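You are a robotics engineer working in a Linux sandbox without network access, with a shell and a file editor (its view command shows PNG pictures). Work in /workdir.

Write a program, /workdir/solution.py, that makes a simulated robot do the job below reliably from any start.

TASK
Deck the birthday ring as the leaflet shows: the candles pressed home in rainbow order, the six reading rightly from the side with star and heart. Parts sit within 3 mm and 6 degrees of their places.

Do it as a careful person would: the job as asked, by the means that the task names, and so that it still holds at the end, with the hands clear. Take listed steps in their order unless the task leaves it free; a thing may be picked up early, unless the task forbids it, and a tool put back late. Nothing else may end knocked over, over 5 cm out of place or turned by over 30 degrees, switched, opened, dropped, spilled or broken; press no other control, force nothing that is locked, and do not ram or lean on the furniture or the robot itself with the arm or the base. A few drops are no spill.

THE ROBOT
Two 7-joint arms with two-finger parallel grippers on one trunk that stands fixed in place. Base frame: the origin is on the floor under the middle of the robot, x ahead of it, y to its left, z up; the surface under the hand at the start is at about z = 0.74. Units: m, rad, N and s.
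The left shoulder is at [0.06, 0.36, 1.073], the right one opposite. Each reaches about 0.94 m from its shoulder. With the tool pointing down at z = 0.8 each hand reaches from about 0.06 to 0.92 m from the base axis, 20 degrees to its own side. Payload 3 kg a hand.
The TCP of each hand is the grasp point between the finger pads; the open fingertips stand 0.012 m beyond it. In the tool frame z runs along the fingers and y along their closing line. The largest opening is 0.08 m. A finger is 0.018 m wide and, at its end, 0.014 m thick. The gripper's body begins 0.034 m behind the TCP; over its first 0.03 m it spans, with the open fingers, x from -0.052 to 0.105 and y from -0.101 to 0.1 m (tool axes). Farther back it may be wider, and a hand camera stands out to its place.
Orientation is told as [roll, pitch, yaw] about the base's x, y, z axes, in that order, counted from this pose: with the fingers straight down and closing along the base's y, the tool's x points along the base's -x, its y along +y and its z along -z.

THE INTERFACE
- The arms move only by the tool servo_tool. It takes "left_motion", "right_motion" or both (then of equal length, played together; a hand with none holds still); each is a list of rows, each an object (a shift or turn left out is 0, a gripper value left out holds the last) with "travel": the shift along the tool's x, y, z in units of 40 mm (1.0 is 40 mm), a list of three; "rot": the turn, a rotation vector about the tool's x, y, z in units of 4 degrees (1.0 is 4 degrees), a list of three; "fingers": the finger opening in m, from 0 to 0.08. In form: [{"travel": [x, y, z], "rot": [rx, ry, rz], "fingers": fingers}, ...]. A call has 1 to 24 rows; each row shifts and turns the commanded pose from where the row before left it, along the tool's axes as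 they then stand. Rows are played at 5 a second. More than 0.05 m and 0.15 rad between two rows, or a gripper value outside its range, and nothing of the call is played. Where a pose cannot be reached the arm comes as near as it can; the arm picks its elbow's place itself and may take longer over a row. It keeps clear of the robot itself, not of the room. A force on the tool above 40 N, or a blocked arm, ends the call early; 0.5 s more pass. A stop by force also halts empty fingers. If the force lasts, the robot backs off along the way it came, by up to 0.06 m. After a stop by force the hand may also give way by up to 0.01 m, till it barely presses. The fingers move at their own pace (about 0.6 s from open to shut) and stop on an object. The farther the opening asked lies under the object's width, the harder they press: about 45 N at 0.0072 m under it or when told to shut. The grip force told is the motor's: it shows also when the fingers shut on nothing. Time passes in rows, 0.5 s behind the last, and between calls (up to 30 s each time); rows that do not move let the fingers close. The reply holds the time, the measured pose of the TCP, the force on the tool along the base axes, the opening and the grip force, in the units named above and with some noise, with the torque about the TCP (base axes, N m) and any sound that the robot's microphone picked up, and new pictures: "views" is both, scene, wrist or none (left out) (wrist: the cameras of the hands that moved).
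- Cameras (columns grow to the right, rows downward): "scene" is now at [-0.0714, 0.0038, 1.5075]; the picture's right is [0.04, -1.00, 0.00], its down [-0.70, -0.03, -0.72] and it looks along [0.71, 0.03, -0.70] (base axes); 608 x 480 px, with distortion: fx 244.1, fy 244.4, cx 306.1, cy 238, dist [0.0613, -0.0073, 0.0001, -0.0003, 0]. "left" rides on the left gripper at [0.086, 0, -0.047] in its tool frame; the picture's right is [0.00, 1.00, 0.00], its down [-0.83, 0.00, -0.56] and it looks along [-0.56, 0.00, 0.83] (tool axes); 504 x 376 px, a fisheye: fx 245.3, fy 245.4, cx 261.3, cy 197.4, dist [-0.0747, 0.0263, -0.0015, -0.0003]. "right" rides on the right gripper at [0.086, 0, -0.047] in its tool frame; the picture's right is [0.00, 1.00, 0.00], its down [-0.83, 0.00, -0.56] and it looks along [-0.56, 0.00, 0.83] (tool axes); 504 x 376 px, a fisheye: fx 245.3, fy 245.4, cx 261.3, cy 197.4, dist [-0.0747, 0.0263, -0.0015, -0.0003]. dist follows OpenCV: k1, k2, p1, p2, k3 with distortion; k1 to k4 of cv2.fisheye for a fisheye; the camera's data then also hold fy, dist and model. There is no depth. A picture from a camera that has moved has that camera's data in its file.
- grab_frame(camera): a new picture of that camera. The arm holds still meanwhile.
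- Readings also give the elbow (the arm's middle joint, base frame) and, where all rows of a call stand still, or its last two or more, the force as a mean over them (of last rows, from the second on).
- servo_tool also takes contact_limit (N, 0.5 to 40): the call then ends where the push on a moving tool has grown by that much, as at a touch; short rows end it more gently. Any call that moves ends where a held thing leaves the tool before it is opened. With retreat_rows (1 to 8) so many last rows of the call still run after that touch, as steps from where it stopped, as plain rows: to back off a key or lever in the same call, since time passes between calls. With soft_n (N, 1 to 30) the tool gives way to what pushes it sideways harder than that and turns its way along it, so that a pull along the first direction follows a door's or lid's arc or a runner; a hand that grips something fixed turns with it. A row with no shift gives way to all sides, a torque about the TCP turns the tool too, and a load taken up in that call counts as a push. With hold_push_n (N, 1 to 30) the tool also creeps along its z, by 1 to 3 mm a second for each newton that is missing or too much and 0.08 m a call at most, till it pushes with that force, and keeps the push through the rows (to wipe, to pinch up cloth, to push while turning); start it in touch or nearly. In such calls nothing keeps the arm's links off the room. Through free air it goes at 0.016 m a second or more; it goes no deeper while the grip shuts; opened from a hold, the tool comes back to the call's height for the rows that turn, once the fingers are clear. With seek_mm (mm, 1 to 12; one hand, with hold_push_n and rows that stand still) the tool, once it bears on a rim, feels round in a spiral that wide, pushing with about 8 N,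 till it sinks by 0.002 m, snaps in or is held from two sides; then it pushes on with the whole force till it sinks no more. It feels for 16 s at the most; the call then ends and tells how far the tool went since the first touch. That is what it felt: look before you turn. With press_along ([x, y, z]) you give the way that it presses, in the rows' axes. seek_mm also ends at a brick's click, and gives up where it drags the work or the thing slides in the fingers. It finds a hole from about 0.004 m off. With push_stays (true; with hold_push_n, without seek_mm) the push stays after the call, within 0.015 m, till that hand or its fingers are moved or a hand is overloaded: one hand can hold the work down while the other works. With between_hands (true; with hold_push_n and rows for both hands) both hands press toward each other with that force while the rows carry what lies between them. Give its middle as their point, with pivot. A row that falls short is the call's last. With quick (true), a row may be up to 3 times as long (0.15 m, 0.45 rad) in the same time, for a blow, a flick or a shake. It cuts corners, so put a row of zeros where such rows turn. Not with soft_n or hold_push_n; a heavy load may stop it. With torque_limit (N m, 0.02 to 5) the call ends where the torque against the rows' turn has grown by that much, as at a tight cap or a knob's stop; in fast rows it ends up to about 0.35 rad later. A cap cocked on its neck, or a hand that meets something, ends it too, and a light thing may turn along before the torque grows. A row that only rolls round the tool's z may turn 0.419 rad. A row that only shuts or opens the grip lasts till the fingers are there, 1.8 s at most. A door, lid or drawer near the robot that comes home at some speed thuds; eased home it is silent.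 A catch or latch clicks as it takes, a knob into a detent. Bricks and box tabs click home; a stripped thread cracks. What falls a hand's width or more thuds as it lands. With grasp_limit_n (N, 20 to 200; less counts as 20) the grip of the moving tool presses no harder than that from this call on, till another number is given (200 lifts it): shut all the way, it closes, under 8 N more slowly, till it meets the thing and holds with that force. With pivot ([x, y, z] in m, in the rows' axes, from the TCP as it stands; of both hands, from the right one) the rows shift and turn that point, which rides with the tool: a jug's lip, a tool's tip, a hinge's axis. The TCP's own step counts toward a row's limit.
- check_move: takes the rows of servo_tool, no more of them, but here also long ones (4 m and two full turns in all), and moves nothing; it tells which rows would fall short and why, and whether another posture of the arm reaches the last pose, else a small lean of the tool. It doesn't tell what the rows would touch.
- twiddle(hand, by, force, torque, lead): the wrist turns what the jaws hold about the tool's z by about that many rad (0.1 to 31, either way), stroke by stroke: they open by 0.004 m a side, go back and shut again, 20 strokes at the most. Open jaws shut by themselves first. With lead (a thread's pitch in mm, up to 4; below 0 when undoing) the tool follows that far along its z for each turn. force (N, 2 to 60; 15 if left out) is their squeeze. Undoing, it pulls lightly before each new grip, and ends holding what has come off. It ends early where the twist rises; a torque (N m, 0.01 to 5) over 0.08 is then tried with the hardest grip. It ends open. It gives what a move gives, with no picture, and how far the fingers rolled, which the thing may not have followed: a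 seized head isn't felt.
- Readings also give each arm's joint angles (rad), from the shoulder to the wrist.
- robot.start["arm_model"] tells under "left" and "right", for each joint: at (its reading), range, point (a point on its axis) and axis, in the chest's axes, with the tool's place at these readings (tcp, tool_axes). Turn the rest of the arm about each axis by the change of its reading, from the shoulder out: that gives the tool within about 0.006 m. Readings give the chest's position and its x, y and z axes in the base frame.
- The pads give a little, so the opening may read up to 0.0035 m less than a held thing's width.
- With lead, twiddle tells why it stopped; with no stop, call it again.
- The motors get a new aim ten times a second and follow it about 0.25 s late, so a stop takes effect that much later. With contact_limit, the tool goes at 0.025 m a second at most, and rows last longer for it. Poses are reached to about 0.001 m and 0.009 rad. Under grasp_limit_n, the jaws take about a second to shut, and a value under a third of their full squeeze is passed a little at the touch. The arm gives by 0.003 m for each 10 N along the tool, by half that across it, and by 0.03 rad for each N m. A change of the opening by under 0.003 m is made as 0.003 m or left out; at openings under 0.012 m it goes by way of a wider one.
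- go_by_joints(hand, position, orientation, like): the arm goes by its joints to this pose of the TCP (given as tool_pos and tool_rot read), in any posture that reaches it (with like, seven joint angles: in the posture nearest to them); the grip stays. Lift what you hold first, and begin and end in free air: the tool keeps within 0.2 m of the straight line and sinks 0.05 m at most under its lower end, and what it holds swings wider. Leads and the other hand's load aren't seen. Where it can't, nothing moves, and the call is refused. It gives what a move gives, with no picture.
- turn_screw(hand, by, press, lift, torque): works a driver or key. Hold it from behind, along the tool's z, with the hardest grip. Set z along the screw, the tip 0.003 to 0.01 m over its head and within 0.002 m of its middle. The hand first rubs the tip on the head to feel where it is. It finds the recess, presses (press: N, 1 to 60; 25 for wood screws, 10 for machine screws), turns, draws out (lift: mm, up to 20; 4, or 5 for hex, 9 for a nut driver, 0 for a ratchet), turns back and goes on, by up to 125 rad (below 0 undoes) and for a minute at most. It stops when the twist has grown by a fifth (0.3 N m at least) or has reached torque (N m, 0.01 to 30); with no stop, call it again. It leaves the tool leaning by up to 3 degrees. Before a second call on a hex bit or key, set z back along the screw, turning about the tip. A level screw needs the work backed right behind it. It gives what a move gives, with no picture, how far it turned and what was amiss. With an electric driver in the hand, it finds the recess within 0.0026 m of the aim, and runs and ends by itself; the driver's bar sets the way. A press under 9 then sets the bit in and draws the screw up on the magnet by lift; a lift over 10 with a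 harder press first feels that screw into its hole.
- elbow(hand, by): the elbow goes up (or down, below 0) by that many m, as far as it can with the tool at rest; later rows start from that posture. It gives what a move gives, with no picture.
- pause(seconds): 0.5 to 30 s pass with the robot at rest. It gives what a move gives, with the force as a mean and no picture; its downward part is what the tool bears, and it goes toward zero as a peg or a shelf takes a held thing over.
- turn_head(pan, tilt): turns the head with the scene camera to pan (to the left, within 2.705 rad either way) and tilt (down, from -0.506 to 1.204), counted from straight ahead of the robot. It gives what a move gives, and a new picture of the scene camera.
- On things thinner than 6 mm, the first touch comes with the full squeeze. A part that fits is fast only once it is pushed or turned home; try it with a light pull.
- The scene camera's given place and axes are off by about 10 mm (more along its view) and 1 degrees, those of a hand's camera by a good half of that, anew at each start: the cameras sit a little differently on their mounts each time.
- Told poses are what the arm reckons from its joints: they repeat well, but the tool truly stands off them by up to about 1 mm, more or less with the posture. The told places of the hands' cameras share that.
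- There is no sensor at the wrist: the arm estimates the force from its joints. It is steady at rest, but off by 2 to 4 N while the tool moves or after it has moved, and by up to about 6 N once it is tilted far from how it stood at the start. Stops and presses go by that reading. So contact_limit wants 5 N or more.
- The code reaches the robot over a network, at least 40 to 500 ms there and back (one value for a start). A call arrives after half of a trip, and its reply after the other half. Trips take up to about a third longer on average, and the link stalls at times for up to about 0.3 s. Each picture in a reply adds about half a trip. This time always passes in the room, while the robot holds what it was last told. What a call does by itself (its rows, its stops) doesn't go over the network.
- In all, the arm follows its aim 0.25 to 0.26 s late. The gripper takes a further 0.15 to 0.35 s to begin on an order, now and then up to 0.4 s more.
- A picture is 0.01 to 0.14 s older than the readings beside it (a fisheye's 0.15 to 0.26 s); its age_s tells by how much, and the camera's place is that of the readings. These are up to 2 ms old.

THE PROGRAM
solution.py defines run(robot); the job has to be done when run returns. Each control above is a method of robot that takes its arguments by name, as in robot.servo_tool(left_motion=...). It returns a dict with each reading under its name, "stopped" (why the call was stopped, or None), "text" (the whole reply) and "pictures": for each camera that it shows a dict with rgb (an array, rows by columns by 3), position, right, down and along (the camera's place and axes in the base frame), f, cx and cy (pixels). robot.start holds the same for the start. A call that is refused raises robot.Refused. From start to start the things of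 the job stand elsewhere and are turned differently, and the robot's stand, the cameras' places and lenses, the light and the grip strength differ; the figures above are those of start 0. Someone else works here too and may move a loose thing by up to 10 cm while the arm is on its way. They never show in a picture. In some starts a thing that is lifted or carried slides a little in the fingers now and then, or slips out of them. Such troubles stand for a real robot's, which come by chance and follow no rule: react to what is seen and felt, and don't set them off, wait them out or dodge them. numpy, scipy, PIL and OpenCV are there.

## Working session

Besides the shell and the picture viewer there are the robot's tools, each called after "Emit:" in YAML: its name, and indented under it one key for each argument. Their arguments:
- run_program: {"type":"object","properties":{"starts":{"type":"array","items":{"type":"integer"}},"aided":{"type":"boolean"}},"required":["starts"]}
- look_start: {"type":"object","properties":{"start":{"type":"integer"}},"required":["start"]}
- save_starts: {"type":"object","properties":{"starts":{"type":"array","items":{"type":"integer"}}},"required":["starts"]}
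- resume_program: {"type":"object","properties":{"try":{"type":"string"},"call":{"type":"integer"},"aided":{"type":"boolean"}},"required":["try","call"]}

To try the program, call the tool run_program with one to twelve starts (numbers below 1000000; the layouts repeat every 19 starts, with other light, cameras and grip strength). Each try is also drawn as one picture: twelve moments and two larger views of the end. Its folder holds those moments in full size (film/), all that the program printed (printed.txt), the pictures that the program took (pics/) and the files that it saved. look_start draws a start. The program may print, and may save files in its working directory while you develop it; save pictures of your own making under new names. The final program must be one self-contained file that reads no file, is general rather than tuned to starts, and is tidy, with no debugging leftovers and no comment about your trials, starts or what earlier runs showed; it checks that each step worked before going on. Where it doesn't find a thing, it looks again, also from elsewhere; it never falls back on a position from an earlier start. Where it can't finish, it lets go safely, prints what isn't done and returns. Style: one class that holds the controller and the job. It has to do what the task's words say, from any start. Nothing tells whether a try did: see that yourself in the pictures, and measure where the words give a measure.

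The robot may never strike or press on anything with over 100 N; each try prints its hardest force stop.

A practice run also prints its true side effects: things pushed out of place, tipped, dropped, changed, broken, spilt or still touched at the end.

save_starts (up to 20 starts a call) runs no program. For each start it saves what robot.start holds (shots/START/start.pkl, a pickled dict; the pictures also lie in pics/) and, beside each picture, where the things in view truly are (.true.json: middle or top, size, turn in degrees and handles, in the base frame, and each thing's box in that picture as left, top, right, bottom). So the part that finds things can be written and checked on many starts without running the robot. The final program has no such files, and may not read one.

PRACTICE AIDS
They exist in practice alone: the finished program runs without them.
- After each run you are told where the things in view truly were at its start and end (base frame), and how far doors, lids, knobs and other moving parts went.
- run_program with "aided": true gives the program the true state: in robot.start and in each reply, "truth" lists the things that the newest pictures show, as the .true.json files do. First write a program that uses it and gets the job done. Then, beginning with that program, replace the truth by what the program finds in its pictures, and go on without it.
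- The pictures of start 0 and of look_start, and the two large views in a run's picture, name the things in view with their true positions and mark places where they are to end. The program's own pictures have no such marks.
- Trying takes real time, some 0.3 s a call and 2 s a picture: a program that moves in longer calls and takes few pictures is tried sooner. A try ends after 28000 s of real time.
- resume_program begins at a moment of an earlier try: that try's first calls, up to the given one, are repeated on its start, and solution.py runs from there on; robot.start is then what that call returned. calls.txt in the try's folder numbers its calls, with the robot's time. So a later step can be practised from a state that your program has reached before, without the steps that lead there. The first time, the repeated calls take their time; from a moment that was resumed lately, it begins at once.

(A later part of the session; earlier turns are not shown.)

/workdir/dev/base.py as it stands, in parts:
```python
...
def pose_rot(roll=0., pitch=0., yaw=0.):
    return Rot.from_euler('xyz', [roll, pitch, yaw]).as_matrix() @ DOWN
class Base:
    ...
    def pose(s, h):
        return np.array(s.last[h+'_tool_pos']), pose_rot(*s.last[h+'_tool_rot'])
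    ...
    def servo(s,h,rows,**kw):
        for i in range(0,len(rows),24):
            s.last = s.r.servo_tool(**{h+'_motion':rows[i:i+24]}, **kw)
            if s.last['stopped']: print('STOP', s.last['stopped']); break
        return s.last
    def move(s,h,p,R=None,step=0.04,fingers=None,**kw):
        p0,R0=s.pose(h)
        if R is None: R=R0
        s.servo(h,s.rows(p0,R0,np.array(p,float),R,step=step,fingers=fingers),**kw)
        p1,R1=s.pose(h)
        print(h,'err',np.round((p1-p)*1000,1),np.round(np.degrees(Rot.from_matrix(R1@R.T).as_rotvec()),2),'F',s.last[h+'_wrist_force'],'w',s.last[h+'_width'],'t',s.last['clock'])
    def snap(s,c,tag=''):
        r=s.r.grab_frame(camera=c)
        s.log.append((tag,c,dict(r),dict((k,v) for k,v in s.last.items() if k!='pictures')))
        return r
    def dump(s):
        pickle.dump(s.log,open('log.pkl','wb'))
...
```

Emit:
resume_program:
  try: "004_start2"
  call: 93
  aided: true

```text
start 2: the program ran to its end; ended at 161 s after 28 calls; force stops 0; side effects: none; picture: runs/005_start2/film.png
truly, at the start (base frame, m): birthday ring middle [0.56, 0.1, 0.753], turned -98.0 degrees; number six middle [0.641, 0.389, 0.801], turned -26.0 degrees; wooden star middle [0.62, 0.344, 0.785], turned -26.0 degrees; wooden heart middle [0.663, 0.434, 0.783], turned -26.0 degrees; birthday candle middle [0.609, -0.171, 0.797], turned -72.0 degrees; birthday candle middle [0.567, -0.237, 0.797], turned -72.0 degrees; birthday candle middle [0.536, -0.142, 0.797], turned -72.0 degrees; birthday candle middle [0.624, -0.219, 0.797], turned -72.0 degrees; birthday candle middle [0.552, -0.19, 0.797], turned -72.0 degrees; birthday candle middle [0.593, -0.124, 0.797], turned -72.0 degrees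; candle block middle [0.58, -0.18, 0.754], turned -72.0 degrees; figure holder middle [0.641, 0.389, 0.753], turned -116.0 degrees; leaflet middle [0.891, 0.125, 0.873], turned -85.0 degrees
truly, at the end (base frame, m): birthday ring middle [0.56, 0.1, 0.753], turned -98.0 degrees; number six middle [0.659, 0.086, 0.801], turned -98.0 degrees; wooden star middle [0.62, 0.344, 0.785], turned -26.0 degrees; wooden heart middle [0.663, 0.434, 0.783], turned -26.0 degrees; birthday candle middle [0.609, -0.171, 0.797], turned -72.0 degrees; birthday candle middle [0.567, -0.237, 0.797], turned -72.0 degrees; birthday candle middle [0.645, 0.153, 0.798], turned -90.0 degrees; birthday candle middle [0.624, -0.219, 0.797], turned -72.0 degrees; birthday candle middle [0.552, -0.19, 0.797], turned -72.0 degrees; birthday candle middle [0.593, -0.124, 0.797], turned -72.0 degrees; leaflet middle [0.891, 0.125, 0.873], turned -85.0 degrees; figure holder middle [0.641, 0.389, 0.753], turned -116.0 degrees; candle block middle [0.58, -0.18, 0.754], turned -72.0 degrees
n force: [-1.04, -1.96, 7.3]
    down2 [0.6449, 0.1535, 0.8248] F [-0.1, -1.1, 7.7] w 0.0149 right_mean force: [-0.12, -1.14, 7.77]
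    down3 [0.645, 0.1534, 0.8248] F [-0.4, -0.5, 9.0] w 0.0149 right_mean force: [-0.43, -0.46, 9.02]
    down4 [0.6452, 0.1534, 0.8247] F [-1.2, -1.0, 12.1] w 0.0149 right_mean force: [-1.27, -1.12, 12.2]
    down5 [0.6452, 0.1534, 0.824] F [-3.4, -2.2, 15.4] w 0.0149 right_mean force: [-3.07, -1.89, 15.24] | heard: snap
    down6 [0.6454, 0.1534, 0.8239] F [-4.2, -3.0, 17.1] w 0.0149 right_mean force: [-4.18, -2.96, 17.16]
    down7 [0.6455, 0.1535, 0.8239] F [-4.8, -3.6, 18.6] w 0.0149 right_mean force: [-4.77, -3.53, 18.69]
    truth [([0.645, 0.153, 0.798], [0.75, 0.845], 0)]
    open [0.6445, 0.1527, 0.817] F [0.2, 2.2, 4.2] w 0.035 
right err [-0.2 -0.6 -2.3] [0.52 0.17 0.11] F [0.3, 1.1, -0.2] w 0.035 t 142.1
    truth [([0.645, 0.153, 0.798], [0.75, 0.845], 0)]
STOP stopped in row 10 (right hand): the force on the tool changed by as much as was asked; the commanded pose now lies on the row's line, as far along as the tool got
    touch [0.6447, 0.1526, 0.8571] F [0.1, -1.6, 0.8] w 0.0 stopped in row 10 (right hand): the force on the tool changed by as much as was asked; the commanded pose now lies on the row's line, as far along as the tool got
    down0 [0.6447, 0.1526, 0.857] F [0.2, -1.6, 3.1] w 0.0 right_mean force: [0.07, -1.64, 2.75]
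    down1 [0.6448, 0.1527, 0.857] F [-0.3, -1.9, 4.7] w 0.0 right_mean force: [-0.31, -1.98, 4.68]
    down2 [0.6448, 0.1527, 0.857] F [-1.2, -2.7, 6.3] w 0.0 right_mean force: [-1.16, -2.76, 6.33]
    down3 [0.6449, 0.1528, 0.8569] F [-2.4, -3.9, 9.6] w 0.0 right_mean force: [-2.42, -3.86, 9.47]
    down4 [0.645, 0.1529, 0.8569] F [-3.0, -4.3, 11.1] w 0.0 right_mean force: [-2.98, -4.37, 11.17]
    down5 [0.6448, 0.1526, 0.8569] F [-0.7, -2.0, 12.7] w 0.0 right_mean force: [-0.62, -1.98, 12.57]
    down6 [0.6451, 0.1529, 0.8568] F [-2.4, -3.9, 14.4] w 0.0 right_mean force: [-2.45, -3.9, 14.33]
    down7 [0.6449, 0.1527, 0.8568] F [-2.3, -1.0, 16.2] w 0.0 right_mean force: [-2.21, -1.02, 16.26]
    down8 [0.6451, 0.1529, 0.8568] F [-3.6, -1.7, 19.5] w 0.0 right_mean force: [-3.59, -1.96, 19.34]
    down9 [0.6452, 0.1529, 0.8568] F [-4.1, -2.0, 21.1] w 0.0 right_mean force: [-4.02, -2.06, 20.95]
    truth [([0.645, 0.153, 0.798], [0.75, 0.845], 0)]
right err [ -0.8  -0.7 -11.8] [-0.4   0.35  0.  ] F [0.9, 0.7, -0.2] w 0.0 t 160.8
    truth [([0.645, 0.153, 0.798], [0.75, 0.845], 0)]
```

```bash
cd /workdir; cat dev/base.py | sed "s/^        print(h,'err'.*$/        pass/" > solution.py; cat >> solution.py <<'EOF'
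COL=['red','orange','yellow','green','blue','purple']
ANG=dict(six=90,yellow=130,green=50,orange=170,blue=10,red=210,purple=330,star=250,heart=290)
KEY={'birthday ring':'ring','number six':'six','wooden star':'star','wooden heart':'heart','candle block':'block','figure holder':'holder','leaflet':'leaflet'}
def heard(r): return [l for l in r['text'].split('\n') if 'heard' in l]
def run(robot):
    b=Base(robot); T={}
    def upd(t,quiet=()):
        cs=[x for x in t if x['name']=='birthday candle']; new={}
        if len(cs)==6: new.update(zip(COL,cs))
        elif 'red' in T:
            for x in cs:
                k=min(COL,key=lambda k:np.linalg.norm(np.array(T[k]['centre'])-x['centre']))
                if np.linalg.norm(np.array(T[k]['centre'])-x['centre'])>0.02 and quiet and quiet[0] in COL: k=quiet[0]
                new[k]=x
        for x in t:
            if x['name'] in KEY: new[KEY[x['name']]]=x
        for k,x in new.items():
            if k in T and k not in quiet and np.linalg.norm(np.array(T[k]['centre'])-x['centre'])>0.0035: print('  MOVED',k,T[k]['centre'],T[k]['yaw'],'->',x['centre'],x['yaw'],x['tilt'],'t',b.last['clock'])
            T[k]=x
    upd(robot.start['truth'])
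    home=dict(left=[0.42,0.45,1.03],right=[0.42,-0.45,1.03])
    still=lambda n,f=None:[{'travel':[0,0,0]} if f is None else {'fingers':f} for _ in range(n)]
    for h in home: b.move(h,home[h])
    upd(b.snap('scene')['truth'])
    for k in ANG:
        h='right' if k in COL else 'left'
        def look(tag):
            upd(b.snap(h,k+' '+tag)['truth'],(k,)); p,R=b.pose(h)
            return '%s %s t%d w%.4f'%(tag,np.round((np.array(T[k]['centre'])-p)@R*1000).astype(int),T[k]['tilt'],b.last[h+'_width'])
        z={'six':0.826,'star':0.806,'heart':0.803}.get(k,0.824)
        for _ in range(2):
            p=np.array(T[k]['centre'])
            yaw=np.radians(T['block']['yaw']+90) if k in COL else np.radians(T[k]['yaw'])
            b.move(h,[p[0],p[1],0.95],pose_rot(0,0,yaw),fingers=0.036)
            upd(b.snap(h,k+' over')['truth'])
            if np.linalg.norm(p-T[k]['centre'])<0.003: break
        b.move(h,[p[0],p[1],z+0.04],pose_rot(0,0,yaw))
        b.move(h,[p[0],p[1],z],pose_rot(0,0,yaw),contact_limit=8)
        b.servo(h,still(1,0.0)); g=b.last[h+'_gripper_force']
        b.move(h,[p[0],p[1],z+0.03],pose_rot(0,0,yaw),step=0.01)
        b.move(h,[p[0],p[1],0.96],pose_rot(0,0,yaw)); out=[look('lift')]
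        ring=np.array(T['ring']['centre']); ry=np.radians(T['ring']['yaw'])
        w=ry+np.radians(ANG[k]); q=ring+0.1*np.array([np.cos(w),np.sin(w),0])
        y2=(ry if ry<1.3 else ry-2*np.pi) if k=='six' else (ry+np.pi/2+0.4)%np.pi-np.pi/2-0.4
        if k in ('yellow','green'): y2=(w+np.pi-0.3)%np.pi-np.pi/2+0.3
        if k=='six' and abs(y2-yaw)>2.8: b.move(h,[(p[0]+q[0])/2,(p[1]+q[1])/2,0.96],pose_rot(0,0,(y2+yaw)/2))
        b.move(h,[q[0],q[1],0.96],pose_rot(0,0,y2)); out.append(look('carried'))
        if b.last[h+'_width']>0.004:
            ring=np.array(T['ring']['centre']); ry=np.radians(T['ring']['yaw'])
            w=ry+np.radians(ANG[k]); q=ring+0.1*np.array([np.cos(w),np.sin(w),0])
            b.move(h,[q[0],q[1],z+0.03],pose_rot(0,0,y2)); b.move(h,[q[0],q[1],z+0.022],pose_rot(0,0,y2))
            b.move(h,[q[0],q[1],z-0.004],pose_rot(0,0,y2),step=0.003,contact_limit=8)
            out.append('dz %.1f'%((b.pose(h)[0][2]-z)*1000))
            if b.pose(h)[0][2]-z>0.006:
                b.servo(h,still(8),hold_push_n=10,seek_mm=4); out.append('seek dz %.1f'%((b.pose(h)[0][2]-z)*1000))
            b.servo(h,still(12),hold_push_n=27 if k in COL else 15); out+=heard(b.last)+['F %s dz %.1f'%(b.last[h+'_wrist_force'],(b.pose(h)[0][2]-z)*1000)]
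            b.servo(h,still(8),hold_push_n=1);  out.append('F %s'%b.last[h+'_wrist_force'])
        b.servo(h,still(1,0.034))
        b.move(h,b.pose(h)[0]*[1,1,0]+[0,0,0.96]); look('done')
        print(k,'grip',g,' | '.join(out),T[k]['foot_top_z'],T[k]['tilt'],'t',b.last['clock'])
        if k=='six' and abs(y2)>2.8: b.move(h,b.pose(h)[0],pose_rot(0,0,y2/2))
        if k in ('six','purple','heart'): b.move(h,home[h],pose_rot())
    b.dump()
EOF
```

```text
(no output)
```

Emit:
run_program:
  starts: [3,5,6,9,10,11,12,15,17,18,21,22]
  aided: true

```text
start 3: the program ran to its end; ended at 258 s after 170 calls; force stops 0; side effects: none; picture: runs/006_start3/film.png
truly, at the start (base frame, m): birthday ring middle [0.551, -0.005, 0.753], turned 92.0 degrees; number six middle [0.547, 0.25, 0.801], turned -24.0 degrees; wooden star middle [0.527, 0.204, 0.785], turned -24.0 degrees; wooden heart middle [0.566, 0.296, 0.783], turned -24.0 degrees; birthday candle middle [0.636, -0.327, 0.797], turned -111.0 degrees; birthday candle middle [0.561, -0.351, 0.797], turned -111.0 degrees; birthday candle middle [0.598, -0.258, 0.797], turned -111.0 degrees; birthday candle middle [0.617, -0.373, 0.797], turned -111.0 degrees; birthday candle middle [0.58, -0.305, 0.797], turned -111.0 degrees; birthday candle middle [0.654, -0.28, 0.797], turned -111.0 degrees; figure holder middle [0.547, 0.25, 0.753], turned -114.0 degrees; candle block middle [0.608, -0.316, 0.754], turned -111.0 degrees; leaflet middle [0.859, -0.056, 0.873], turned -87.0 degrees
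truly, at the end (base frame, m): birthday ring middle [0.551, -0.005, 0.753], turned 92.0 degrees; number six middle [0.451, -0.009, 0.801], turned 92.0 degrees; wooden star middle [0.646, -0.036, 0.785], turned -88.0 degrees; wooden heart middle [0.643, 0.032, 0.783], turned -88.0 degrees; birthday candle middle [0.604, -0.09, 0.798], turned -178.0 degrees; birthday candle middle [0.537, -0.104, 0.798], turned -178.0 degrees; birthday candle middle [0.477, -0.072, 0.798], turned -138.0 degrees; birthday candle middle [0.473, 0.057, 0.798], turned -39.0 degrees; birthday candle middle [0.531, 0.093, 0.798], turned -179.0 degrees; birthday candle middle [0.598, 0.083, 0.798], turned -179.0 degrees; candle block middle [0.608, -0.316, 0.754], turned -111.0 degrees; figure holder middle [0.547, 0.25, 0.753], turned -114.0 degrees
 0 25] t1 w0.0152 | carried [ 0  0 27] t0 w0.0152 | dz 1.0 | heard: snap | F [-7.4, -4.7, 25.8] dz -0.7 | F [1.2, 1.5, -1.0] [0.75, 0.845] 0 t 67.8
STOP stopped in row 9 (right hand): the force on the tool changed by as much as was asked; the commanded pose now lies on the row's line, as far along as the tool got
green grip 33.7 lift [ 0  1 26] t0 w0.0152 | carried [ 0  1 26] t0 w0.0152 | dz 0.6 | heard: snap | F [-7.2, -4.0, 25.0] dz -0.7 | F [-2.8, 1.4, -0.7] [0.75, 0.845] 0 t 93.9
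STOP stopped in row 9 (right hand): the force on the tool changed by as much as was asked; the commanded pose now lies on the row's line, as far along as the tool got
orange grip 33.4 lift [-1  0 26] t0 w0.0152 | carried [ 0  0 27] t0 w0.0152 | dz 1.2 | heard: snap | F [-7.0, -2.7, 26.6] dz -0.1 | F [-0.1, 2.8, 0.6] [0.75, 0.845] 0 t 121.1
STOP stopped in row 9 (right hand): the force on the tool changed by as much as was asked; the commanded pose now lies on the row's line, as far along as the tool got
blue grip 32.8 lift [-1 -1 27] t0 w0.0152 | carried [ 0  0 27] t0 w0.0152 | dz 1.5 | heard: snap | F [-8.6, -5.8, 27.4] dz 0.1 | F [-0.4, 1.4, 0.8] [0.75, 0.845] 0 t 146.8
STOP stopped in row 9 (right hand): the force on the tool changed by as much as was asked; the commanded pose now lies on the row's line, as far along as the tool got
red grip 33.2 lift [ 0  0 26] t0 w0.0152 | carried [ 0  0 26] t0 w0.0152 | dz 1.1 | heard: snap | F [-9.0, -2.5, 25.8] dz -0.5 | F [1.2, 1.7, -0.2] [0.75, 0.845] 0 t 172.2
STOP stopped in row 9 (right hand): the force on the tool changed by as much as was asked; the commanded pose now lies on the row's line, as far along as the tool got
purple grip 33.3 lift [ 0  0 27] t1 w0.0152 | carried [ 0  0 27] t0 w0.0152 | dz 1.7 | heard: snap | F [-7.8, -3.9, 27.6] dz 0.4 | F [1.9, 3.2, 1.7] [0.75, 0.845] 0 t 199.3
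STOP stopped in row 9 (left hand): the force on the tool changed by as much as was asked; the commanded pose now lies on the row's line, as far along as the tool got
star grip 33.2 lift [ 1 -1 20] t1 w0.0081 | carried [ 0  0 20] t0 w0.0081 | dz -0.4 | F [-1.4, 2.8, 15.6] dz -0.3 | F [-0.2, 2.1, 1.1] [0.75, 0.821] 0 t 228.2
STOP stopped in row 9 (left hand): the force on the tool changed by as much as was asked; the commanded pose now lies on the row's line, as far along as the tool got
heart grip 33.2 lift [ 0  0 20] t0 w0.0081 | carried [-1  0 20] t0 w0.0081 | dz -0.1 | F [-3.5, 6.5, 15.4] dz -0.3 | F [-0.5, 3.6, 2.0] [0.75, 0.816] 1 t 253.9

start 5: the program ran to its end; ended at 276 s after 161 calls; force stops 0; side effects: none; picture: runs/006_start5/film.png
truly, at the start (base frame, m): birthday ring middle [0.674, 0.067, 0.753], turned 93.0 degrees; number six middle [0.67, 0.334, 0.801], turned 18.0 degrees; wooden star middle [0.685, 0.286, 0.785], turned 18.0 degrees; wooden heart middle [0.654, 0.382, 0.783], turned 18.0 degrees; birthday candle middle [0.642, -0.191, 0.797], turned -107.0 degrees; birthday candle middle [0.57, -0.221, 0.797], turned -107.0 degrees; birthday candle middle [0.599, -0.125, 0.797], turned -107.0 degrees; birthday candle middle [0.627, -0.239, 0.797], turned -107.0 degrees; birthday candle middle [0.584, -0.173, 0.797], turned -107.0 degrees; birthday candle middle [0.656, -0.143, 0.797], turned -107.0 degrees; candle block middle [0.613, -0.182, 0.754], turned -107.0 degrees; figure holder middle [0.67, 0.334, 0.753], turned -72.0 degrees
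truly, at the end (base frame, m): birthday ring middle [0.681, 0.061, 0.753], turned 88.0 degrees; number six middle [0.581, 0.065, 0.801], turned 88.0 degrees; wooden star middle [0.773, 0.023, 0.785], turned -92.0 degrees; wooden heart middle [0.653, 0.384, 0.783], turned 18.0 degrees; birthday candle middle [0.727, -0.027, 0.798], turned 178.0 degrees; birthday candle middle [0.66, -0.036, 0.798], turned 179.0 degrees; birthday candle middle [0.602, 0.0, 0.798], turned -143.0 degrees; birthday candle middle [0.607, 0.129, 0.798], turned -42.0 degrees; birthday candle middle [0.668, 0.16, 0.798], turned 178.0 degrees; birthday candle middle [0.657, -0.144, 0.798], turned -110.0 degrees; figure holder middle [0.669, 0.336, 0.753], turned -72.0 degrees; candle block middle [0.613, -0.182, 0.754], turned -107.0 degrees
P stopped in row 9 (right hand): the force on the tool changed by as much as was asked; the commanded pose now lies on the row's line, as far along as the tool got
yellow grip 35.0 lift [-1  0 26] t0 w0.0150 | carried [-1  0 26] t0 w0.0150 | dz 1.3 | heard: snap | F [-7.9, -7.2, 28.5] dz -0.1 | F [1.5, 0.2, 1.2] [0.75, 0.845] 0 t 76.2
STOP stopped in row 9 (right hand): the force on the tool changed by as much as was asked; the commanded pose now lies on the row's line, as far along as the tool got
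green grip 34.8 lift [ 0  0 27] t1 w0.0150 | carried [ 1  0 27] t1 w0.0150 | dz 1.3 | heard: snap | F [-7.2, -6.0, 27.3] dz 0.0 | F [-1.0, -0.3, 2.5] [0.75, 0.845] 0 t 104.2
STOP stopped in row 2 (right hand): the force on the tool changed by as much as was asked; the commanded pose now lies on the row's line, as far along as the tool got
STOP stopped in row 8 (right hand): it sank and bears again, or is held from two sides; the commanded pose is now the measured one
  MOVED green [0.593, 0.125, 0.798] -36.0 -> [0.607, 0.129, 0.798] -42.0 0 t 138.0
  MOVED ring [0.674, 0.066, 0.753] 94.0 -> [0.681, 0.061, 0.753] 88.0 0 t 138.0
  MOVED six [0.574, 0.06, 0.801] 93.0 -> [0.581, 0.066, 0.801] 88.0 0 t 138.0
orange grip 35.2 lift [ 1 -1 49] t0 w0.0130 | carried [ 0  1 50] t0 w0.0130 | dz 22.8 | seek dz 23.3 | F [-11.8, -4.5, 28.3] dz 23.4 | F [-0.6, -0.2, 0.8] [0.75, 0.845] 0 t 138.0
blue grip 34.5 lift [ 0  0 26] t0 w0.0150 | carried [ 0  0 26] t0 w0.0150 | dz 0.7 | heard: snap | F [-6.2, -5.4, 26.2] dz -0.5 | F [1.1, 1.3, 0.6] [0.75, 0.845] 0 t 170.3
STOP stopped in row 9 (right hand): the force on the tool changed by as much as was asked; the commanded pose now lies on the row's line, as far along as the tool got
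red grip 35.0 lift [ 0 -1 27] t0 w0.0150 | carried [ 0  0 26] t1 w0.0150 | dz 1.2 | heard: snap | F [-8.8, -6.2, 27.9] dz 0.0 | F [-0.4, -2.4, 0.6] [0.75, 0.845] 0 t 199.1
STOP stopped in row 3 (right hand): the held thing left the tool; the commanded pose is now the measured one
purple grip 35.2 lift [ -1   1 162] t0 w0.0000 | carried [-222 -107  162] t0 w0.0000 [0.75, 0.845] 0 t 217.5
star grip 34.8 lift [ 0  0 20] t0 w0.0080 | carried [-2 -1 21] t0 w0.0080 | dz -0.5 | F [-6.3, 3.9, 14.6] dz -0.7 | F [-0.5, 1.3, 2.4] [0.75, 0.821] 0 t 252.5
STOP stopped in row 3 (left hand): the held thing left the tool; the commanded pose is now the measured one
heart grip 34.6 lift [  1   0 177] t1 w0.0000 | carried [ 288 -134  178] t1 w0.0000 [0.75, 0.816] 1 t 272.1

start 6: the program ran to its end; ended at 400 s after 178 calls; force stops 0; side effects: none; picture: runs/006_start6/film.png
truly, at the start (base frame, m): birthday ring middle [0.637, -0.118, 0.753], turned 90.0 degrees; number six middle [0.556, 0.172, 0.801], turned 2.0 degrees; wooden star middle [0.558, 0.122, 0.785], turned 2.0 degrees; wooden heart middle [0.555, 0.222, 0.783], turned 2.0 degrees; birthday candle middle [0.577, -0.359, 0.797], turned -62.0 degrees; birthday candle middle [0.547, -0.431, 0.797], turned -62.0 degrees; birthday candle middle [0.501, -0.342, 0.797], turned -62.0 degrees; birthday candle middle [0.6, -0.403, 0.797], turned -62.0 degrees; birthday candle middle [0.524, -0.387, 0.797], turned -62.0 degrees; birthday candle middle [0.554, -0.315, 0.797], turned -62.0 degrees; candle block middle [0.551, -0.373, 0.754], turned -62.0 degrees; figure holder middle [0.556, 0.172, 0.753], turned -88.0 degrees; leaflet middle [0.911, 0.024, 0.873], turned -94.0 degrees
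truly, at the end (base frame, m): birthday ring middle [0.638, -0.124, 0.753], turned 86.0 degrees; number six middle [0.538, -0.118, 0.801], turned 86.0 degrees; wooden star middle [0.666, -0.108, 0.744], turned -143.0 degrees; wooden heart middle [0.731, -0.089, 0.799], turned -93.0 degrees; birthday candle middle [0.682, -0.214, 0.798], turned 177.0 degrees; birthday candle middle [0.614, -0.222, 0.798], turned -163.0 degrees; birthday candle middle [0.557, -0.184, 0.798], turned -142.0 degrees; birthday candle middle [0.565, -0.056, 0.798], turned -43.0 degrees; birthday candle middle [0.626, -0.025, 0.798], turned 176.0 degrees; birthday candle middle [0.797, 0.037, 0.748], turned 9.0 degrees; candle block middle [0.551, -0.373, 0.754], turned -62.0 degrees; figure holder middle [0.556, 0.172, 0.753], turned -88.0 degrees
 F [-0.9, -2.2, -1.4] [0.75, 0.845] 0 t 86.6
STOP stopped in row 9 (right hand): the force on the tool changed by as much as was asked; the commanded pose now lies on the row's line, as far along as the tool got
green grip 20.8 lift [-1  0 26] t1 w0.0148 | carried [ 0  0 26] t0 w0.0148 | dz 1.3 | heard: snap | F [-4.6, -3.5, 23.4] dz -7.9 | F [2.4, 1.0, 0.7] [0.75, 0.845] 0 t 117.9
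STOP stopped in row 5 (right hand): the force on the tool changed by as much as was asked; the commanded pose now lies on the row's line, as far along as the tool got
  MOVED yellow [0.56, -0.181, 0.798] -139.0 -> [0.558, -0.184, 0.798] -142.0 0 t 167.8
  MOVED green [0.562, -0.052, 0.798] -40.0 -> [0.565, -0.056, 0.798] -43.0 0 t 167.8
  MOVED ring [0.638, -0.117, 0.753] 90.0 -> [0.638, -0.124, 0.753] 87.0 0 t 167.8
orange grip 21.1 lift [ 0  0 27] t1 w0.0148 | carried [-1  0 27] t0 w0.0148 | dz 16.1 | seek dz -2.3 | heard: snap | F [0.2, -3.1, 28.2] dz -7.3 | F [2.9, -0.4, -1.0] [0.75, 0.845] 0 t 167.8
STOP stopped in row 9 (right hand): the force on the tool changed by as much as was asked; the commanded pose now lies on the row's line, as far along as the tool got
blue grip 21.4 lift [ 0  0 27] t0 w0.0148 | carried [-2  0 26] t0 w0.0148 | dz 1.5 | heard: snap | F [-7.6, -4.6, 26.9] dz 0.0 | F [1.2, 2.1, 0.5] [0.75, 0.845] 0 t 201.9
STOP stopped in row 5 (right hand): the force on the tool changed by as much as was asked; the commanded pose now lies on the row's line, as far along as the tool got
STOP stopped in row 8 (right hand): it sank and bears again, or is held from two sides; the commanded pose is now the measured one
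red grip 21.0 lift [ 0  0 26] t1 w0.0148 | carried [-1  0 26] t0 w0.0148 | dz 15.8 | seek dz -1.0 | F [-9.2, -5.1, 26.2] dz -8.5 | F [1.7, -2.4, 2.1] [0.75, 0.845] 0 t 241.9
STOP stopped in row 5 (right hand): the force on the tool changed by as much as was asked; the commanded pose now lies on the row's line, as far along as the tool got
purple grip 21.0 lift [-1 -1 27] t0 w0.0148 | carried [-2  0 26] t0 w0.0148 | dz 15.6 | seek dz 13.3 | F [-7.1, 2.2, 25.7] dz 3.2 | F [-1.2, 0.0, 0.3] [0.74, 0.755] 90 t 292.2
star grip 20.8 lift [ 0  0 21] t0 w0.0080 | carried [ 0  0 21] t0 w0.0080 | dz 109.9 | seek dz 30.3 | F [1.1, 0.9, 2.3] dz 11.2 | F [1.2, 1.5, 1.3] [0.74, 0.748] 90 t 343.6
heart grip 21.5 lift [ 0  0 20] t0 w0.0080 | carried [ 0  0 20] t0 w0.0080 | dz 32.6 | seek dz 16.1 | F [-0.8, -0.9, 14.1] dz 16.1 | F [-0.6, 1.4, 0.5] [0.766, 0.832] 0 t 394.3

start 9: the program ran to its end; ended at 265 s after 168 calls; force stops 0; side effects: none; picture: runs/006_start9/film.png
truly, at the start (base frame, m): birthday ring middle [0.602, 0.073, 0.753], turned -87.0 degrees; number six middle [0.514, 0.326, 0.801], turned -17.0 degrees; wooden star middle [0.5, 0.278, 0.785], turned -17.0 degrees; wooden heart middle [0.528, 0.374, 0.783], turned -17.0 degrees; birthday candle middle [0.551, -0.208, 0.797], turned -121.0 degrees; birthday candle middle [0.473, -0.22, 0.797], turned -121.0 degrees; birthday candle middle [0.525, -0.135, 0.797], turned -121.0 degrees; birthday candle middle [0.525, -0.251, 0.797], turned -121.0 degrees; birthday candle middle [0.499, -0.177, 0.797], turned -121.0 degrees; birthday candle middle [0.577, -0.166, 0.797], turned -121.0 degrees; figure holder middle [0.514, 0.326, 0.753], turned -107.0 degrees; candle block middle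 [0.525, -0.193, 0.754], turned -121.0 degrees
truly, at the end (base frame, m): birthday ring middle [0.602, 0.073, 0.753], turned -87.0 degrees; number six middle [0.702, 0.078, 0.801], turned -87.0 degrees; wooden star middle [0.506, 0.102, 0.785], turned -87.0 degrees; wooden heart middle [0.51, 0.034, 0.783], turned -87.0 degrees; birthday candle middle [0.547, 0.157, 0.798], turned -177.0 degrees; birthday candle middle [0.614, 0.172, 0.798], turned -177.0 degrees; birthday candle middle [0.675, 0.141, 0.798], turned -137.0 degrees; birthday candle middle [0.682, 0.013, 0.798], turned -37.0 degrees; birthday candle middle [0.624, -0.025, 0.798], turned -178.0 degrees; birthday candle middle [0.556, -0.016, 0.798], turned -177.0 degrees; figure holder middle [0.514, 0.326, 0.753], turned -107.0 degrees; candle block middle [0.525, -0.193, 0.754], turned -121.0 degrees
[ 0  1 27] t0 w0.0149 | carried [ 1  1 28] t0 w0.0149 | dz 1.7 | heard: snap | F [-6.7, -7.2, 27.4] dz 0.0 | F [1.2, -1.5, 0.3] [0.75, 0.845] 0 t 61.5
STOP stopped in row 9 (right hand): the force on the tool changed by as much as was asked; the commanded pose now lies on the row's line, as far along as the tool got
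green grip 34.8 lift [ 0  0 26] t1 w0.0149 | carried [ 0  1 27] t0 w0.0149 | dz 1.4 | heard: snap | F [-9.0, -9.0, 26.4] dz 0.2 | F [2.4, -2.6, 2.7] [0.75, 0.845] 0 t 89.3
STOP stopped in row 9 (right hand): the force on the tool changed by as much as was asked; the commanded pose now lies on the row's line, as far along as the tool got
orange grip 34.4 lift [-2  0 26] t0 w0.0149 | carried [-1 -1 26] t0 w0.0149 | dz 0.6 | heard: snap | F [-6.6, -7.2, 26.4] dz -0.7 | F [0.0, 1.0, 3.1] [0.75, 0.845] 0 t 119.4
STOP stopped in row 9 (right hand): the force on the tool changed by as much as was asked; the commanded pose now lies on the row's line, as far along as the tool got
blue grip 34.7 lift [-2  0 26] t0 w0.0149 | carried [ 0  0 27] t0 w0.0149 | dz 1.6 | heard: snap | F [-5.8, -3.9, 26.5] dz 0.1 | F [0.7, 1.2, 0.5] [0.75, 0.845] 0 t 146.2
STOP stopped in row 9 (right hand): the force on the tool changed by as much as was asked; the commanded pose now lies on the row's line, as far along as the tool got
red grip 35.0 lift [ 0  0 27] t0 w0.0149 | carried [ 0  0 26] t0 w0.0149 | dz 1.3 | heard: snap | F [-5.5, -5.9, 25.2] dz 0.2 | F [-0.8, -1.2, 1.0] [0.75, 0.845] 0 t 173.3
STOP stopped in row 9 (right hand): the force on the tool changed by as much as was asked; the commanded pose now lies on the row's line, as far along as the tool got
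purple grip 35.2 lift [ 0  0 26] t0 w0.0149 | carried [ 0  0 27] t0 w0.0149 | dz 2.0 | heard: snap | F [-6.1, -4.4, 26.3] dz 0.4 | F [-0.9, 1.5, 2.7] [0.75, 0.845] 0 t 201.1
STOP stopped in row 9 (left hand): the force on the tool changed by as much as was asked; the commanded pose now lies on the row's line, as far along as the tool got
star grip 34.6 lift [-1  0 20] t0 w0.0081 | carried [-1  0 21] t0 w0.0081 | dz -0.1 | F [-2.4, 3.5, 14.9] dz -0.2 | F [0.1, 0.7, 0.9] [0.75, 0.821] 0 t 231.6
STOP stopped in row 10 (left hand): the force on the tool changed by as much as was asked; the commanded pose now lies on the row's line, as far along as the tool got
heart grip 35.1 lift [ 0  0 20] t1 w0.0081 | carried [ 0  0 20] t0 w0.0081 | dz -0.3 | F [-3.4, 0.7, 12.9] dz -0.3 | F [-0.5, 0.5, 1.4] [0.75, 0.816] 0 t 261.2

start 10: the program ran to its end; ended at 268 s after 168 calls; force stops 0; side effects: none; picture: runs/006_start10/film.png
truly, at the start (base frame, m): birthday ring middle [0.636, -0.024, 0.753], turned -21.0 degrees; number six middle [0.592, 0.248, 0.801], turned 8.0 degrees; wooden star middle [0.6, 0.198, 0.785], turned 8.0 degrees; wooden heart middle [0.585, 0.297, 0.783], turned 8.0 degrees; birthday candle middle [0.725, -0.315, 0.797], turned -109.0 degrees; birthday candle middle [0.652, -0.342, 0.797], turned -109.0 degrees; birthday candle middle [0.685, -0.248, 0.797], turned -109.0 degrees; birthday candle middle [0.708, -0.362, 0.797], turned -109.0 degrees; birthday candle middle [0.668, -0.295, 0.797], turned -109.0 degrees; birthday candle middle [0.741, -0.268, 0.797], turned -109.0 degrees; figure holder middle [0.592, 0.248, 0.753], turned -82.0 degrees; candle block middle [0.697, -0.305, 0.754], turned -109.0 degrees
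truly, at the end (base frame, m): birthday ring middle [0.635, -0.025, 0.753], turned -21.0 degrees; number six middle [0.671, 0.069, 0.801], turned -21.0 degrees; wooden star middle [0.569, -0.101, 0.785], turned -21.0 degrees; wooden heart middle [0.634, -0.125, 0.783], turned -21.0 degrees; birthday candle middle [0.537, -0.041, 0.798], turned -111.0 degrees; birthday candle middle [0.549, 0.026, 0.798], turned -112.0 degrees; birthday candle middle [0.602, 0.07, 0.798], turned -71.0 degrees; birthday candle middle [0.723, 0.024, 0.798], turned -152.0 degrees; birthday candle middle [0.733, -0.044, 0.798], turned -111.0 degrees; birthday candle middle [0.698, -0.102, 0.798], turned -111.0 degrees; figure holder middle [0.592, 0.248, 0.753], turned -82.0 degrees; candle block middle [0.697, -0.305, 0.754], turned -109.0 degrees
[ 1  0 26] t0 w0.0151 | carried [ 0  0 26] t0 w0.0151 | dz 1.9 | heard: snap | F [-7.5, -7.1, 26.1] dz 0.5 | F [1.4, 0.7, 0.4] [0.75, 0.845] 0 t 63.4
STOP stopped in row 9 (right hand): the force on the tool changed by as much as was asked; the commanded pose now lies on the row's line, as far along as the tool got
green grip 42.1 lift [ 0  0 27] t1 w0.0151 | carried [ 1  0 27] t0 w0.0151 | dz 1.6 | heard: snap | F [-7.8, -4.3, 27.2] dz 0.0 | F [1.6, 1.9, 1.2] [0.75, 0.845] 0 t 92.8
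STOP stopped in row 9 (right hand): the force on the tool changed by as much as was asked; the commanded pose now lies on the row's line, as far along as the tool got
orange grip 41.9 lift [ 0  1 26] t0 w0.0151 | carried [ 0  0 26] t0 w0.0151 | dz 1.1 | heard: snap | F [-6.5, -6.3, 27.3] dz -0.4 | F [1.6, -1.6, 1.4] [0.75, 0.845] 0 t 121.6
STOP stopped in row 9 (right hand): the force on the tool changed by as much as was asked; the commanded pose now lies on the row's line, as far along as the tool got
blue grip 41.9 lift [ 0  0 27] t0 w0.0151 | carried [ 0  1 27] t0 w0.0151 | dz 2.0 | heard: snap | F [-9.5, -5.0, 27.7] dz 0.4 | F [-1.3, 0.8, 1.4] [0.75, 0.845] 0 t 148.1
STOP stopped in row 9 (right hand): the force on the tool changed by as much as was asked; the commanded pose now lies on the row's line, as far along as the tool got
red grip 42.1 lift [ 0  0 26] t0 w0.0151 | carried [ 0  0 26] t0 w0.0151 | dz 1.5 | heard: snap | F [-10.0, -5.0, 28.5] dz 0.4 | F [-2.4, 1.7, 0.5] [0.75, 0.845] 0 t 174.3
STOP stopped in row 9 (right hand): the force on the tool changed by as much as was asked; the commanded pose now lies on the row's line, as far along as the tool got
purple grip 42.6 lift [ 0  0 27] t1 w0.0151 | carried [ 0  0 27] t0 w0.0151 | dz 1.7 | heard: snap | F [-12.1, -3.7, 26.7] dz 0.1 | F [-3.0, -1.5, 0.7] [0.75, 0.845] 0 t 201.9
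STOP stopped in row 9 (left hand): the force on the tool changed by as much as was asked; the commanded pose now lies on the row's line, as far along as the tool got
star grip 42.1 lift [ 0  0 21] t0 w0.0081 | carried [ 0  1 21] t1 w0.0081 | dz -0.4 | F [-1.0, 1.8, 15.7] dz -0.4 | F [1.1, 0.2, 3.4] [0.75, 0.821] 0 t 235.1
STOP stopped in row 10 (left hand): the force on the tool changed by as much as was asked; the commanded pose now lies on the row's line, as far along as the tool got
heart grip 41.7 lift [-1  0 20] t0 w0.0081 | carried [-1  0 20] t1 w0.0081 | dz 0.4 | F [-7.6, 5.4, 15.1] dz 0.4 | F [-1.2, 0.3, 1.9] [0.75, 0.816] 1 t 263.5

start 11: the program ran to its end; ended at 297 s after 167 calls; force stops 0; side effects: none; picture: runs/006_start11/film.png
truly, at the start (base frame, m): birthday ring middle [0.635, 0.073, 0.753], turned 89.0 degrees; number six middle [0.609, 0.376, 0.801], turned 12.0 degrees; wooden star middle [0.619, 0.327, 0.785], turned 12.0 degrees; wooden heart middle [0.598, 0.425, 0.783], turned 12.0 degrees; birthday candle middle [0.623, -0.203, 0.797], turned -72.0 degrees; birthday candle middle [0.581, -0.269, 0.797], turned -72.0 degrees; birthday candle middle [0.55, -0.173, 0.797], turned -72.0 degrees; birthday candle middle [0.638, -0.25, 0.797], turned -72.0 degrees; birthday candle middle [0.566, -0.221, 0.797], turned -72.0 degrees; birthday candle middle [0.607, -0.155, 0.797], turned -72.0 degrees; candle block middle [0.594, -0.212, 0.754], turned -72.0 degrees; figure holder middle [0.609, 0.376, 0.753], turned -78.0 degrees
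truly, at the end (base frame, m): birthday ring middle [0.635, 0.073, 0.753], turned 89.0 degrees; number six middle [0.535, 0.075, 0.801], turned 88.0 degrees; wooden star middle [0.728, 0.037, 0.785], turned -91.0 degrees; wooden heart middle [0.729, 0.106, 0.783], turned -91.0 degrees; birthday candle middle [0.684, -0.014, 0.798], turned 179.0 degrees; birthday candle middle [0.581, -0.269, 0.797], turned -85.0 degrees; birthday candle middle [0.557, 0.01, 0.798], turned -141.0 degrees; birthday candle middle [0.56, 0.139, 0.798], turned -42.0 degrees; birthday candle middle [0.62, 0.172, 0.798], turned 179.0 degrees; birthday candle middle [0.751, 0.265, 0.748], turned -153.0 degrees; figure holder middle [0.61, 0.373, 0.753], turned -78.0 degrees; candle block middle [0.594, -0.211, 0.754], turned -72.0 degrees
 dz 18.4 | seek dz 17.6 | F [-0.7, 0.0, 14.4] dz 17.6 | F [0.3, -1.7, 0.9] [0.75, 0.852] 0 t 55.2
STOP stopped in row 9 (right hand): the force on the tool changed by as much as was asked; the commanded pose now lies on the row's line, as far along as the tool got
yellow grip 32.1 lift [ 0  0 27] t0 w0.0150 | carried [ 0  0 26] t0 w0.0150 | dz 0.6 | heard: snap | F [-8.5, -8.9, 27.2] dz -0.7 | F [2.0, -1.1, 1.6] [0.75, 0.845] 0 t 90.1
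STOP stopped in row 9 (right hand): the force on the tool changed by as much as was asked; the commanded pose now lies on the row's line, as far along as the tool got
green grip 31.8 lift [ 1  0 26] t0 w0.0150 | carried [ 0  0 26] t0 w0.0150 | dz 0.7 | heard: snap | F [-8.6, -7.6, 26.5] dz -0.8 | F [0.0, 1.9, 2.4] [0.75, 0.845] 0 t 116.7
STOP stopped in row 3 (right hand): the held thing left the tool; the commanded pose is now the measured one
orange grip 31.5 lift [  0   0 156] t1 w0.0000 | carried [-245  -30  163] t0 w0.0000 [0.75, 0.845] 0 t 134.3
STOP stopped in row 9 (right hand): the force on the tool changed by as much as was asked; the commanded pose now lies on the row's line, as far along as the tool got
blue grip 32.1 lift [ 0  0 26] t0 w0.0150 | carried [ 1  0 27] t0 w0.0150 | dz 1.4 | heard: snap | F [-9.4, -7.0, 26.4] dz -0.2 | F [-3.3, 0.7, 1.5] [0.75, 0.845] 0 t 161.6
STOP stopped in row 9 (right hand): the force on the tool changed by as much as was asked; the commanded pose now lies on the row's line, as far along as the tool got
red grip 31.8 lift [ 0  0 26] t0 w0.0150 | carried [ 0  0 26] t0 w0.0150 | dz 1.4 | heard: snap | F [-8.1, -2.7, 26.1] dz -0.1 | F [1.7, 1.9, 1.6] [0.75, 0.845] 0 t 188.7
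purple grip 32.2 lift [ 0  0 26] t0 w0.0150 | carried [ 0  1 25] t0 w0.0150 | dz 27.8 | seek dz 13.7 | F [1.0, -1.6, 26.7] dz 13.6 | F [-0.7, -0.3, -0.8] [0.74, 0.755] 90 t 233.3
STOP stopped in row 9 (left hand): the force on the tool changed by as much as was asked; the commanded pose now lies on the row's line, as far along as the tool got
star grip 31.7 lift [ 1  0 20] t0 w0.0079 | carried [-1  0 21] t0 w0.0079 | dz 0.1 | F [-2.4, 1.9, 16.6] dz 0.0 | F [2.5, -0.7, 1.1] [0.75, 0.821] 0 t 264.6
STOP stopped in row 9 (left hand): the force on the tool changed by as much as was asked; the commanded pose now lies on the row's line, as far along as the tool got
heart grip 32.0 lift [ 0 -1 20] t0 w0.0079 | carried [ 0  0 20] t0 w0.0079 | dz 0.2 | F [-3.2, 3.6, 15.8] dz 0.0 | F [0.7, 2.1, 1.7] [0.75, 0.816] 0 t 292.8

start 12: the program ran to its end; ended at 275 s after 171 calls; force stops 0; side effects: none; picture: runs/006_start12/film.png
truly, at the start (base frame, m): birthday ring middle [0.579, -0.106, 0.753], turned 169.0 degrees; number six middle [0.624, 0.153, 0.801], turned -36.0 degrees; wooden star middle [0.595, 0.113, 0.785], turned -36.0 degrees; wooden heart middle [0.654, 0.194, 0.783], turned -36.0 degrees; birthday candle middle [0.736, -0.358, 0.797], turned -97.0 degrees; birthday candle middle [0.67, -0.4, 0.797], turned -97.0 degrees; birthday candle middle [0.683, -0.3, 0.797], turned -97.0 degrees; birthday candle middle [0.73, -0.407, 0.797], turned -97.0 degrees; birthday candle middle [0.677, -0.35, 0.797], turned -97.0 degrees; birthday candle middle [0.742, -0.308, 0.797], turned -97.0 degrees; figure holder middle [0.624, 0.153, 0.753], turned -126.0 degrees; candle block middle [0.706, -0.354, 0.754], turned -97.0 degrees
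truly, at the end (base frame, m): birthday ring middle [0.577, -0.106, 0.753], turned 169.0 degrees; number six middle [0.558, -0.204, 0.801], turned 169.0 degrees; wooden star middle [0.628, -0.02, 0.785], turned -11.0 degrees; wooden heart middle [0.561, -0.008, 0.783], turned -11.0 degrees; birthday candle middle [0.671, -0.073, 0.798], turned -101.0 degrees; birthday candle middle [0.671, -0.141, 0.798], turned -101.0 degrees; birthday candle middle [0.626, -0.193, 0.798], turned -61.0 degrees; birthday candle middle [0.5, -0.169, 0.798], turned -141.0 degrees; birthday candle middle [0.477, -0.105, 0.798], turned -101.0 degrees; birthday candle middle [0.501, -0.041, 0.798], turned -101.0 degrees; candle block middle [0.706, -0.354, 0.754], turned -97.0 degrees
w's line, as far along as the tool got
green grip 25.9 lift [ 1  0 26] t0 w0.0150 | carried [ 1  0 26] t0 w0.0150 | dz 1.3 | heard: snap | F [-6.2, 0.2, 26.2] dz -0.1 | F [-4.2, 2.0, 0.6] [0.75, 0.845] 0 t 95.8
STOP stopped in row 9 (right hand): the force on the tool changed by as much as was asked; the commanded pose now lies on the row's line, as far along as the tool got
orange grip 26.4 lift [ 0  0 26] t0 w0.0150 | carried [ 0  1 27] t0 w0.0150 | dz 1.1 | heard: snap | F [-7.7, -1.9, 26.4] dz -0.5 | F [-2.3, -0.2, 2.3] [0.75, 0.845] 0 t 123.2
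STOP stopped in row 9 (right hand): the force on the tool changed by as much as was asked; the commanded pose now lies on the row's line, as far along as the tool got
blue grip 26.5 lift [ 1  0 25] t0 w0.0150 | carried [ 0  0 25] t0 w0.0150 | dz 0.6 | heard: snap | F [-8.2, -2.4, 28.5] dz -0.7 | F [0.0, 4.4, 1.9] [0.75, 0.845] 0 t 149.8
STOP stopped in row 9 (right hand): the force on the tool changed by as much as was asked; the commanded pose now lies on the row's line, as far along as the tool got
red grip 26.3 lift [ 0  1 26] t0 w0.0150 | carried [ 0  0 26] t0 w0.0150 | dz 0.6 | heard: snap | F [-9.1, -2.1, 25.5] dz -0.8 | F [-0.7, 2.6, 2.1] [0.75, 0.845] 0 t 177.3
STOP stopped in row 5 (right hand): the force on the tool changed by as much as was asked; the commanded pose now lies on the row's line, as far along as the tool got
STOP stopped in row 8 (right hand): it sank and bears again, or is held from two sides; the commanded pose is now the measured one
purple grip 25.7 lift [ 0  0 27] t1 w0.0150 | carried [-1 -1 26] t1 w0.0150 | dz 15.8 | seek dz -0.7 | F [-8.6, -6.2, 27.7] dz -0.7 | F [0.1, 0.5, 0.8] [0.75, 0.845] 0 t 210.3
STOP stopped in row 9 (left hand): the force on the tool changed by as much as was asked; the commanded pose now lies on the row's line, as far along as the tool got
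star grip 25.9 lift [ 0  0 21] t0 w0.0080 | carried [ 1 -1 21] t0 w0.0080 | dz -0.2 | F [-0.5, 2.7, 14.4] dz -0.2 | F [2.9, 0.4, 0.7] [0.75, 0.821] 0 t 242.2
STOP stopped in row 6 (left hand): the force on the tool changed by as much as was asked; the commanded pose now lies on the row's line, as far along as the tool got
STOP stopped in row 8 (left hand): it sank and bears again, or is held from two sides; the commanded pose is now the measured one
heart grip 26.0 lift [-1 -1 20] t0 w0.0080 | carried [ 0  0 20] t1 w0.0080 | dz 12.5 | seek dz -0.7 | F [-5.1, 4.1, 15.5] dz -1.0 | F [0.3, 0.0, 0.8] [0.75, 0.816] 0 t 271.4

start 15: the program ran to its end; ended at 282 s after 169 calls; force stops 0; side effects: none; picture: runs/006_start15/film.png
truly, at the start (base frame, m): birthday ring middle [0.643, 0.002, 0.753], turned -162.0 degrees; number six middle [0.726, 0.337, 0.801], turned -12.0 degrees; wooden star middle [0.715, 0.288, 0.785], turned -12.0 degrees; wooden heart middle [0.737, 0.386, 0.783], turned -12.0 degrees; birthday candle middle [0.773, -0.256, 0.797], turned -68.0 degrees; birthday candle middle [0.736, -0.325, 0.797], turned -68.0 degrees; birthday candle middle [0.698, -0.233, 0.797], turned -68.0 degrees; birthday candle middle [0.792, -0.302, 0.797], turned -68.0 degrees; birthday candle middle [0.717, -0.279, 0.797], turned -68.0 degrees; birthday candle middle [0.754, -0.21, 0.797], turned -68.0 degrees; figure holder middle [0.726, 0.337, 0.753], turned -102.0 degrees; candle block middle [0.745, -0.268, 0.754], turned -68.0 degrees; leaflet middle [0.946, 0.079, 0.873], turned -96.0 degrees
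truly, at the end (base frame, m): birthday ring middle [0.643, 0.001, 0.753], turned -162.0 degrees; number six middle [0.674, -0.094, 0.801], turned -162.0 degrees; wooden star middle [0.646, 0.101, 0.785], turned 18.0 degrees; wooden heart middle [0.582, 0.079, 0.783], turned 18.0 degrees; birthday candle middle [0.71, 0.075, 0.798], turned -71.0 degrees; birthday candle middle [0.742, 0.015, 0.798], turned -71.0 degrees; birthday candle middle [0.728, -0.052, 0.798], turned -31.0 degrees; birthday candle middle [0.606, -0.092, 0.798], turned -112.0 degrees; birthday candle middle [0.555, -0.046, 0.798], turned -71.0 degrees; birthday candle middle [0.545, 0.022, 0.798], turned -71.0 degrees; figure holder middle [0.726, 0.336, 0.753], turned -102.0 degrees
 -1 26] t0 w0.0150 | carried [ 0  0 26] t0 w0.0150 | dz 0.9 | heard: snap | F [-9.3, -5.8, 27.3] dz -0.2 | F [2.6, -0.3, 0.9] [0.75, 0.845] 0 t 71.8
STOP stopped in row 9 (right hand): the force on the tool changed by as much as was asked; the commanded pose now lies on the row's line, as far along as the tool got
green grip 42.7 lift [ 0  0 26] t0 w0.0150 | carried [ 0 -1 26] t0 w0.0150 | dz 0.9 | heard: snap | F [-8.0, -4.6, 26.8] dz -0.3 | F [-1.0, 1.3, 3.3] [0.75, 0.845] 0 t 100.2
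STOP stopped in row 9 (right hand): the force on the tool changed by as much as was asked; the commanded pose now lies on the row's line, as far along as the tool got
orange grip 43.1 lift [ 0 -1 26] t0 w0.0150 | carried [ 0  0 27] t0 w0.0150 | dz 1.1 | heard: snap | F [-7.9, -3.2, 25.3] dz -0.5 | F [-2.8, 1.5, 1.1] [0.75, 0.845] 0 t 129.0
STOP stopped in row 9 (right hand): the force on the tool changed by as much as was asked; the commanded pose now lies on the row's line, as far along as the tool got
blue grip 43.5 lift [ 0  0 26] t1 w0.0150 | carried [ 0 -1 27] t0 w0.0150 | dz 1.3 | heard: snap | F [-10.8, -5.2, 28.3] dz 0.4 | F [-1.6, 0.3, 1.2] [0.75, 0.845] 0 t 157.1
STOP stopped in row 9 (right hand): the force on the tool changed by as much as was asked; the commanded pose now lies on the row's line, as far along as the tool got
red grip 43.1 lift [ 0 -1 26] t0 w0.0150 | carried [ 0  1 27] t0 w0.0150 | dz 1.1 | heard: snap | F [-8.6, -6.1, 26.6] dz 0.2 | F [1.4, 1.6, -0.3] [0.75, 0.845] 0 t 185.7
STOP stopped in row 9 (right hand): the force on the tool changed by as much as was asked; the commanded pose now lies on the row's line, as far along as the tool got
purple grip 42.9 lift [ 1  0 27] t0 w0.0150 | carried [ 1  0 27] t0 w0.0150 | dz 1.2 | heard: snap | F [-8.1, -7.9, 27.9] dz 0.0 | F [1.4, -0.6, 1.0] [0.75, 0.845] 0 t 214.6
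STOP stopped in row 9 (left hand): the force on the tool changed by as much as was asked; the commanded pose now lies on the row's line, as far along as the tool got
star grip 43.3 lift [-1  0 20] t1 w0.0080 | carried [ 1 -1 21] t0 w0.0080 | dz 0.5 | F [-4.3, 1.6, 14.6] dz 0.5 | F [-0.4, -0.6, 0.2] [0.75, 0.821] 1 t 247.4
STOP stopped in row 9 (left hand): the force on the tool changed by as much as was asked; the commanded pose now lies on the row's line, as far along as the tool got
heart grip 43.9 lift [ 0  0 21] t0 w0.0080 | carried [ 0 -1 20] t0 w0.0080 | dz 0.1 | F [-5.3, 1.9, 13.3] dz 0.1 | F [-1.1, -0.4, 2.7] [0.75, 0.816] 0 t 277.3

start 17: the program ran to its end; ended at 281 s after 170 calls; force stops 0; side effects: none; picture: runs/006_start17/film.png
truly, at the start (base frame, m): birthday ring middle [0.601, -0.065, 0.753], turned -106.0 degrees; number six middle [0.678, 0.225, 0.801], turned -29.0 degrees; wooden star middle [0.654, 0.182, 0.785], turned -29.0 degrees; wooden heart middle [0.703, 0.269, 0.783], turned -29.0 degrees; birthday candle middle [0.66, -0.394, 0.797], turned -116.0 degrees; birthday candle middle [0.584, -0.412, 0.797], turned -116.0 degrees; birthday candle middle [0.628, -0.323, 0.797], turned -116.0 degrees; birthday candle middle [0.638, -0.439, 0.797], turned -116.0 degrees; birthday candle middle [0.606, -0.368, 0.797], turned -116.0 degrees; birthday candle middle [0.682, -0.349, 0.797], turned -116.0 degrees; figure holder middle [0.678, 0.225, 0.753], turned -119.0 degrees; leaflet middle [0.905, -0.005, 0.873], turned -93.0 degrees; candle block middle [0.633, -0.381, 0.754], turned -116.0 degrees
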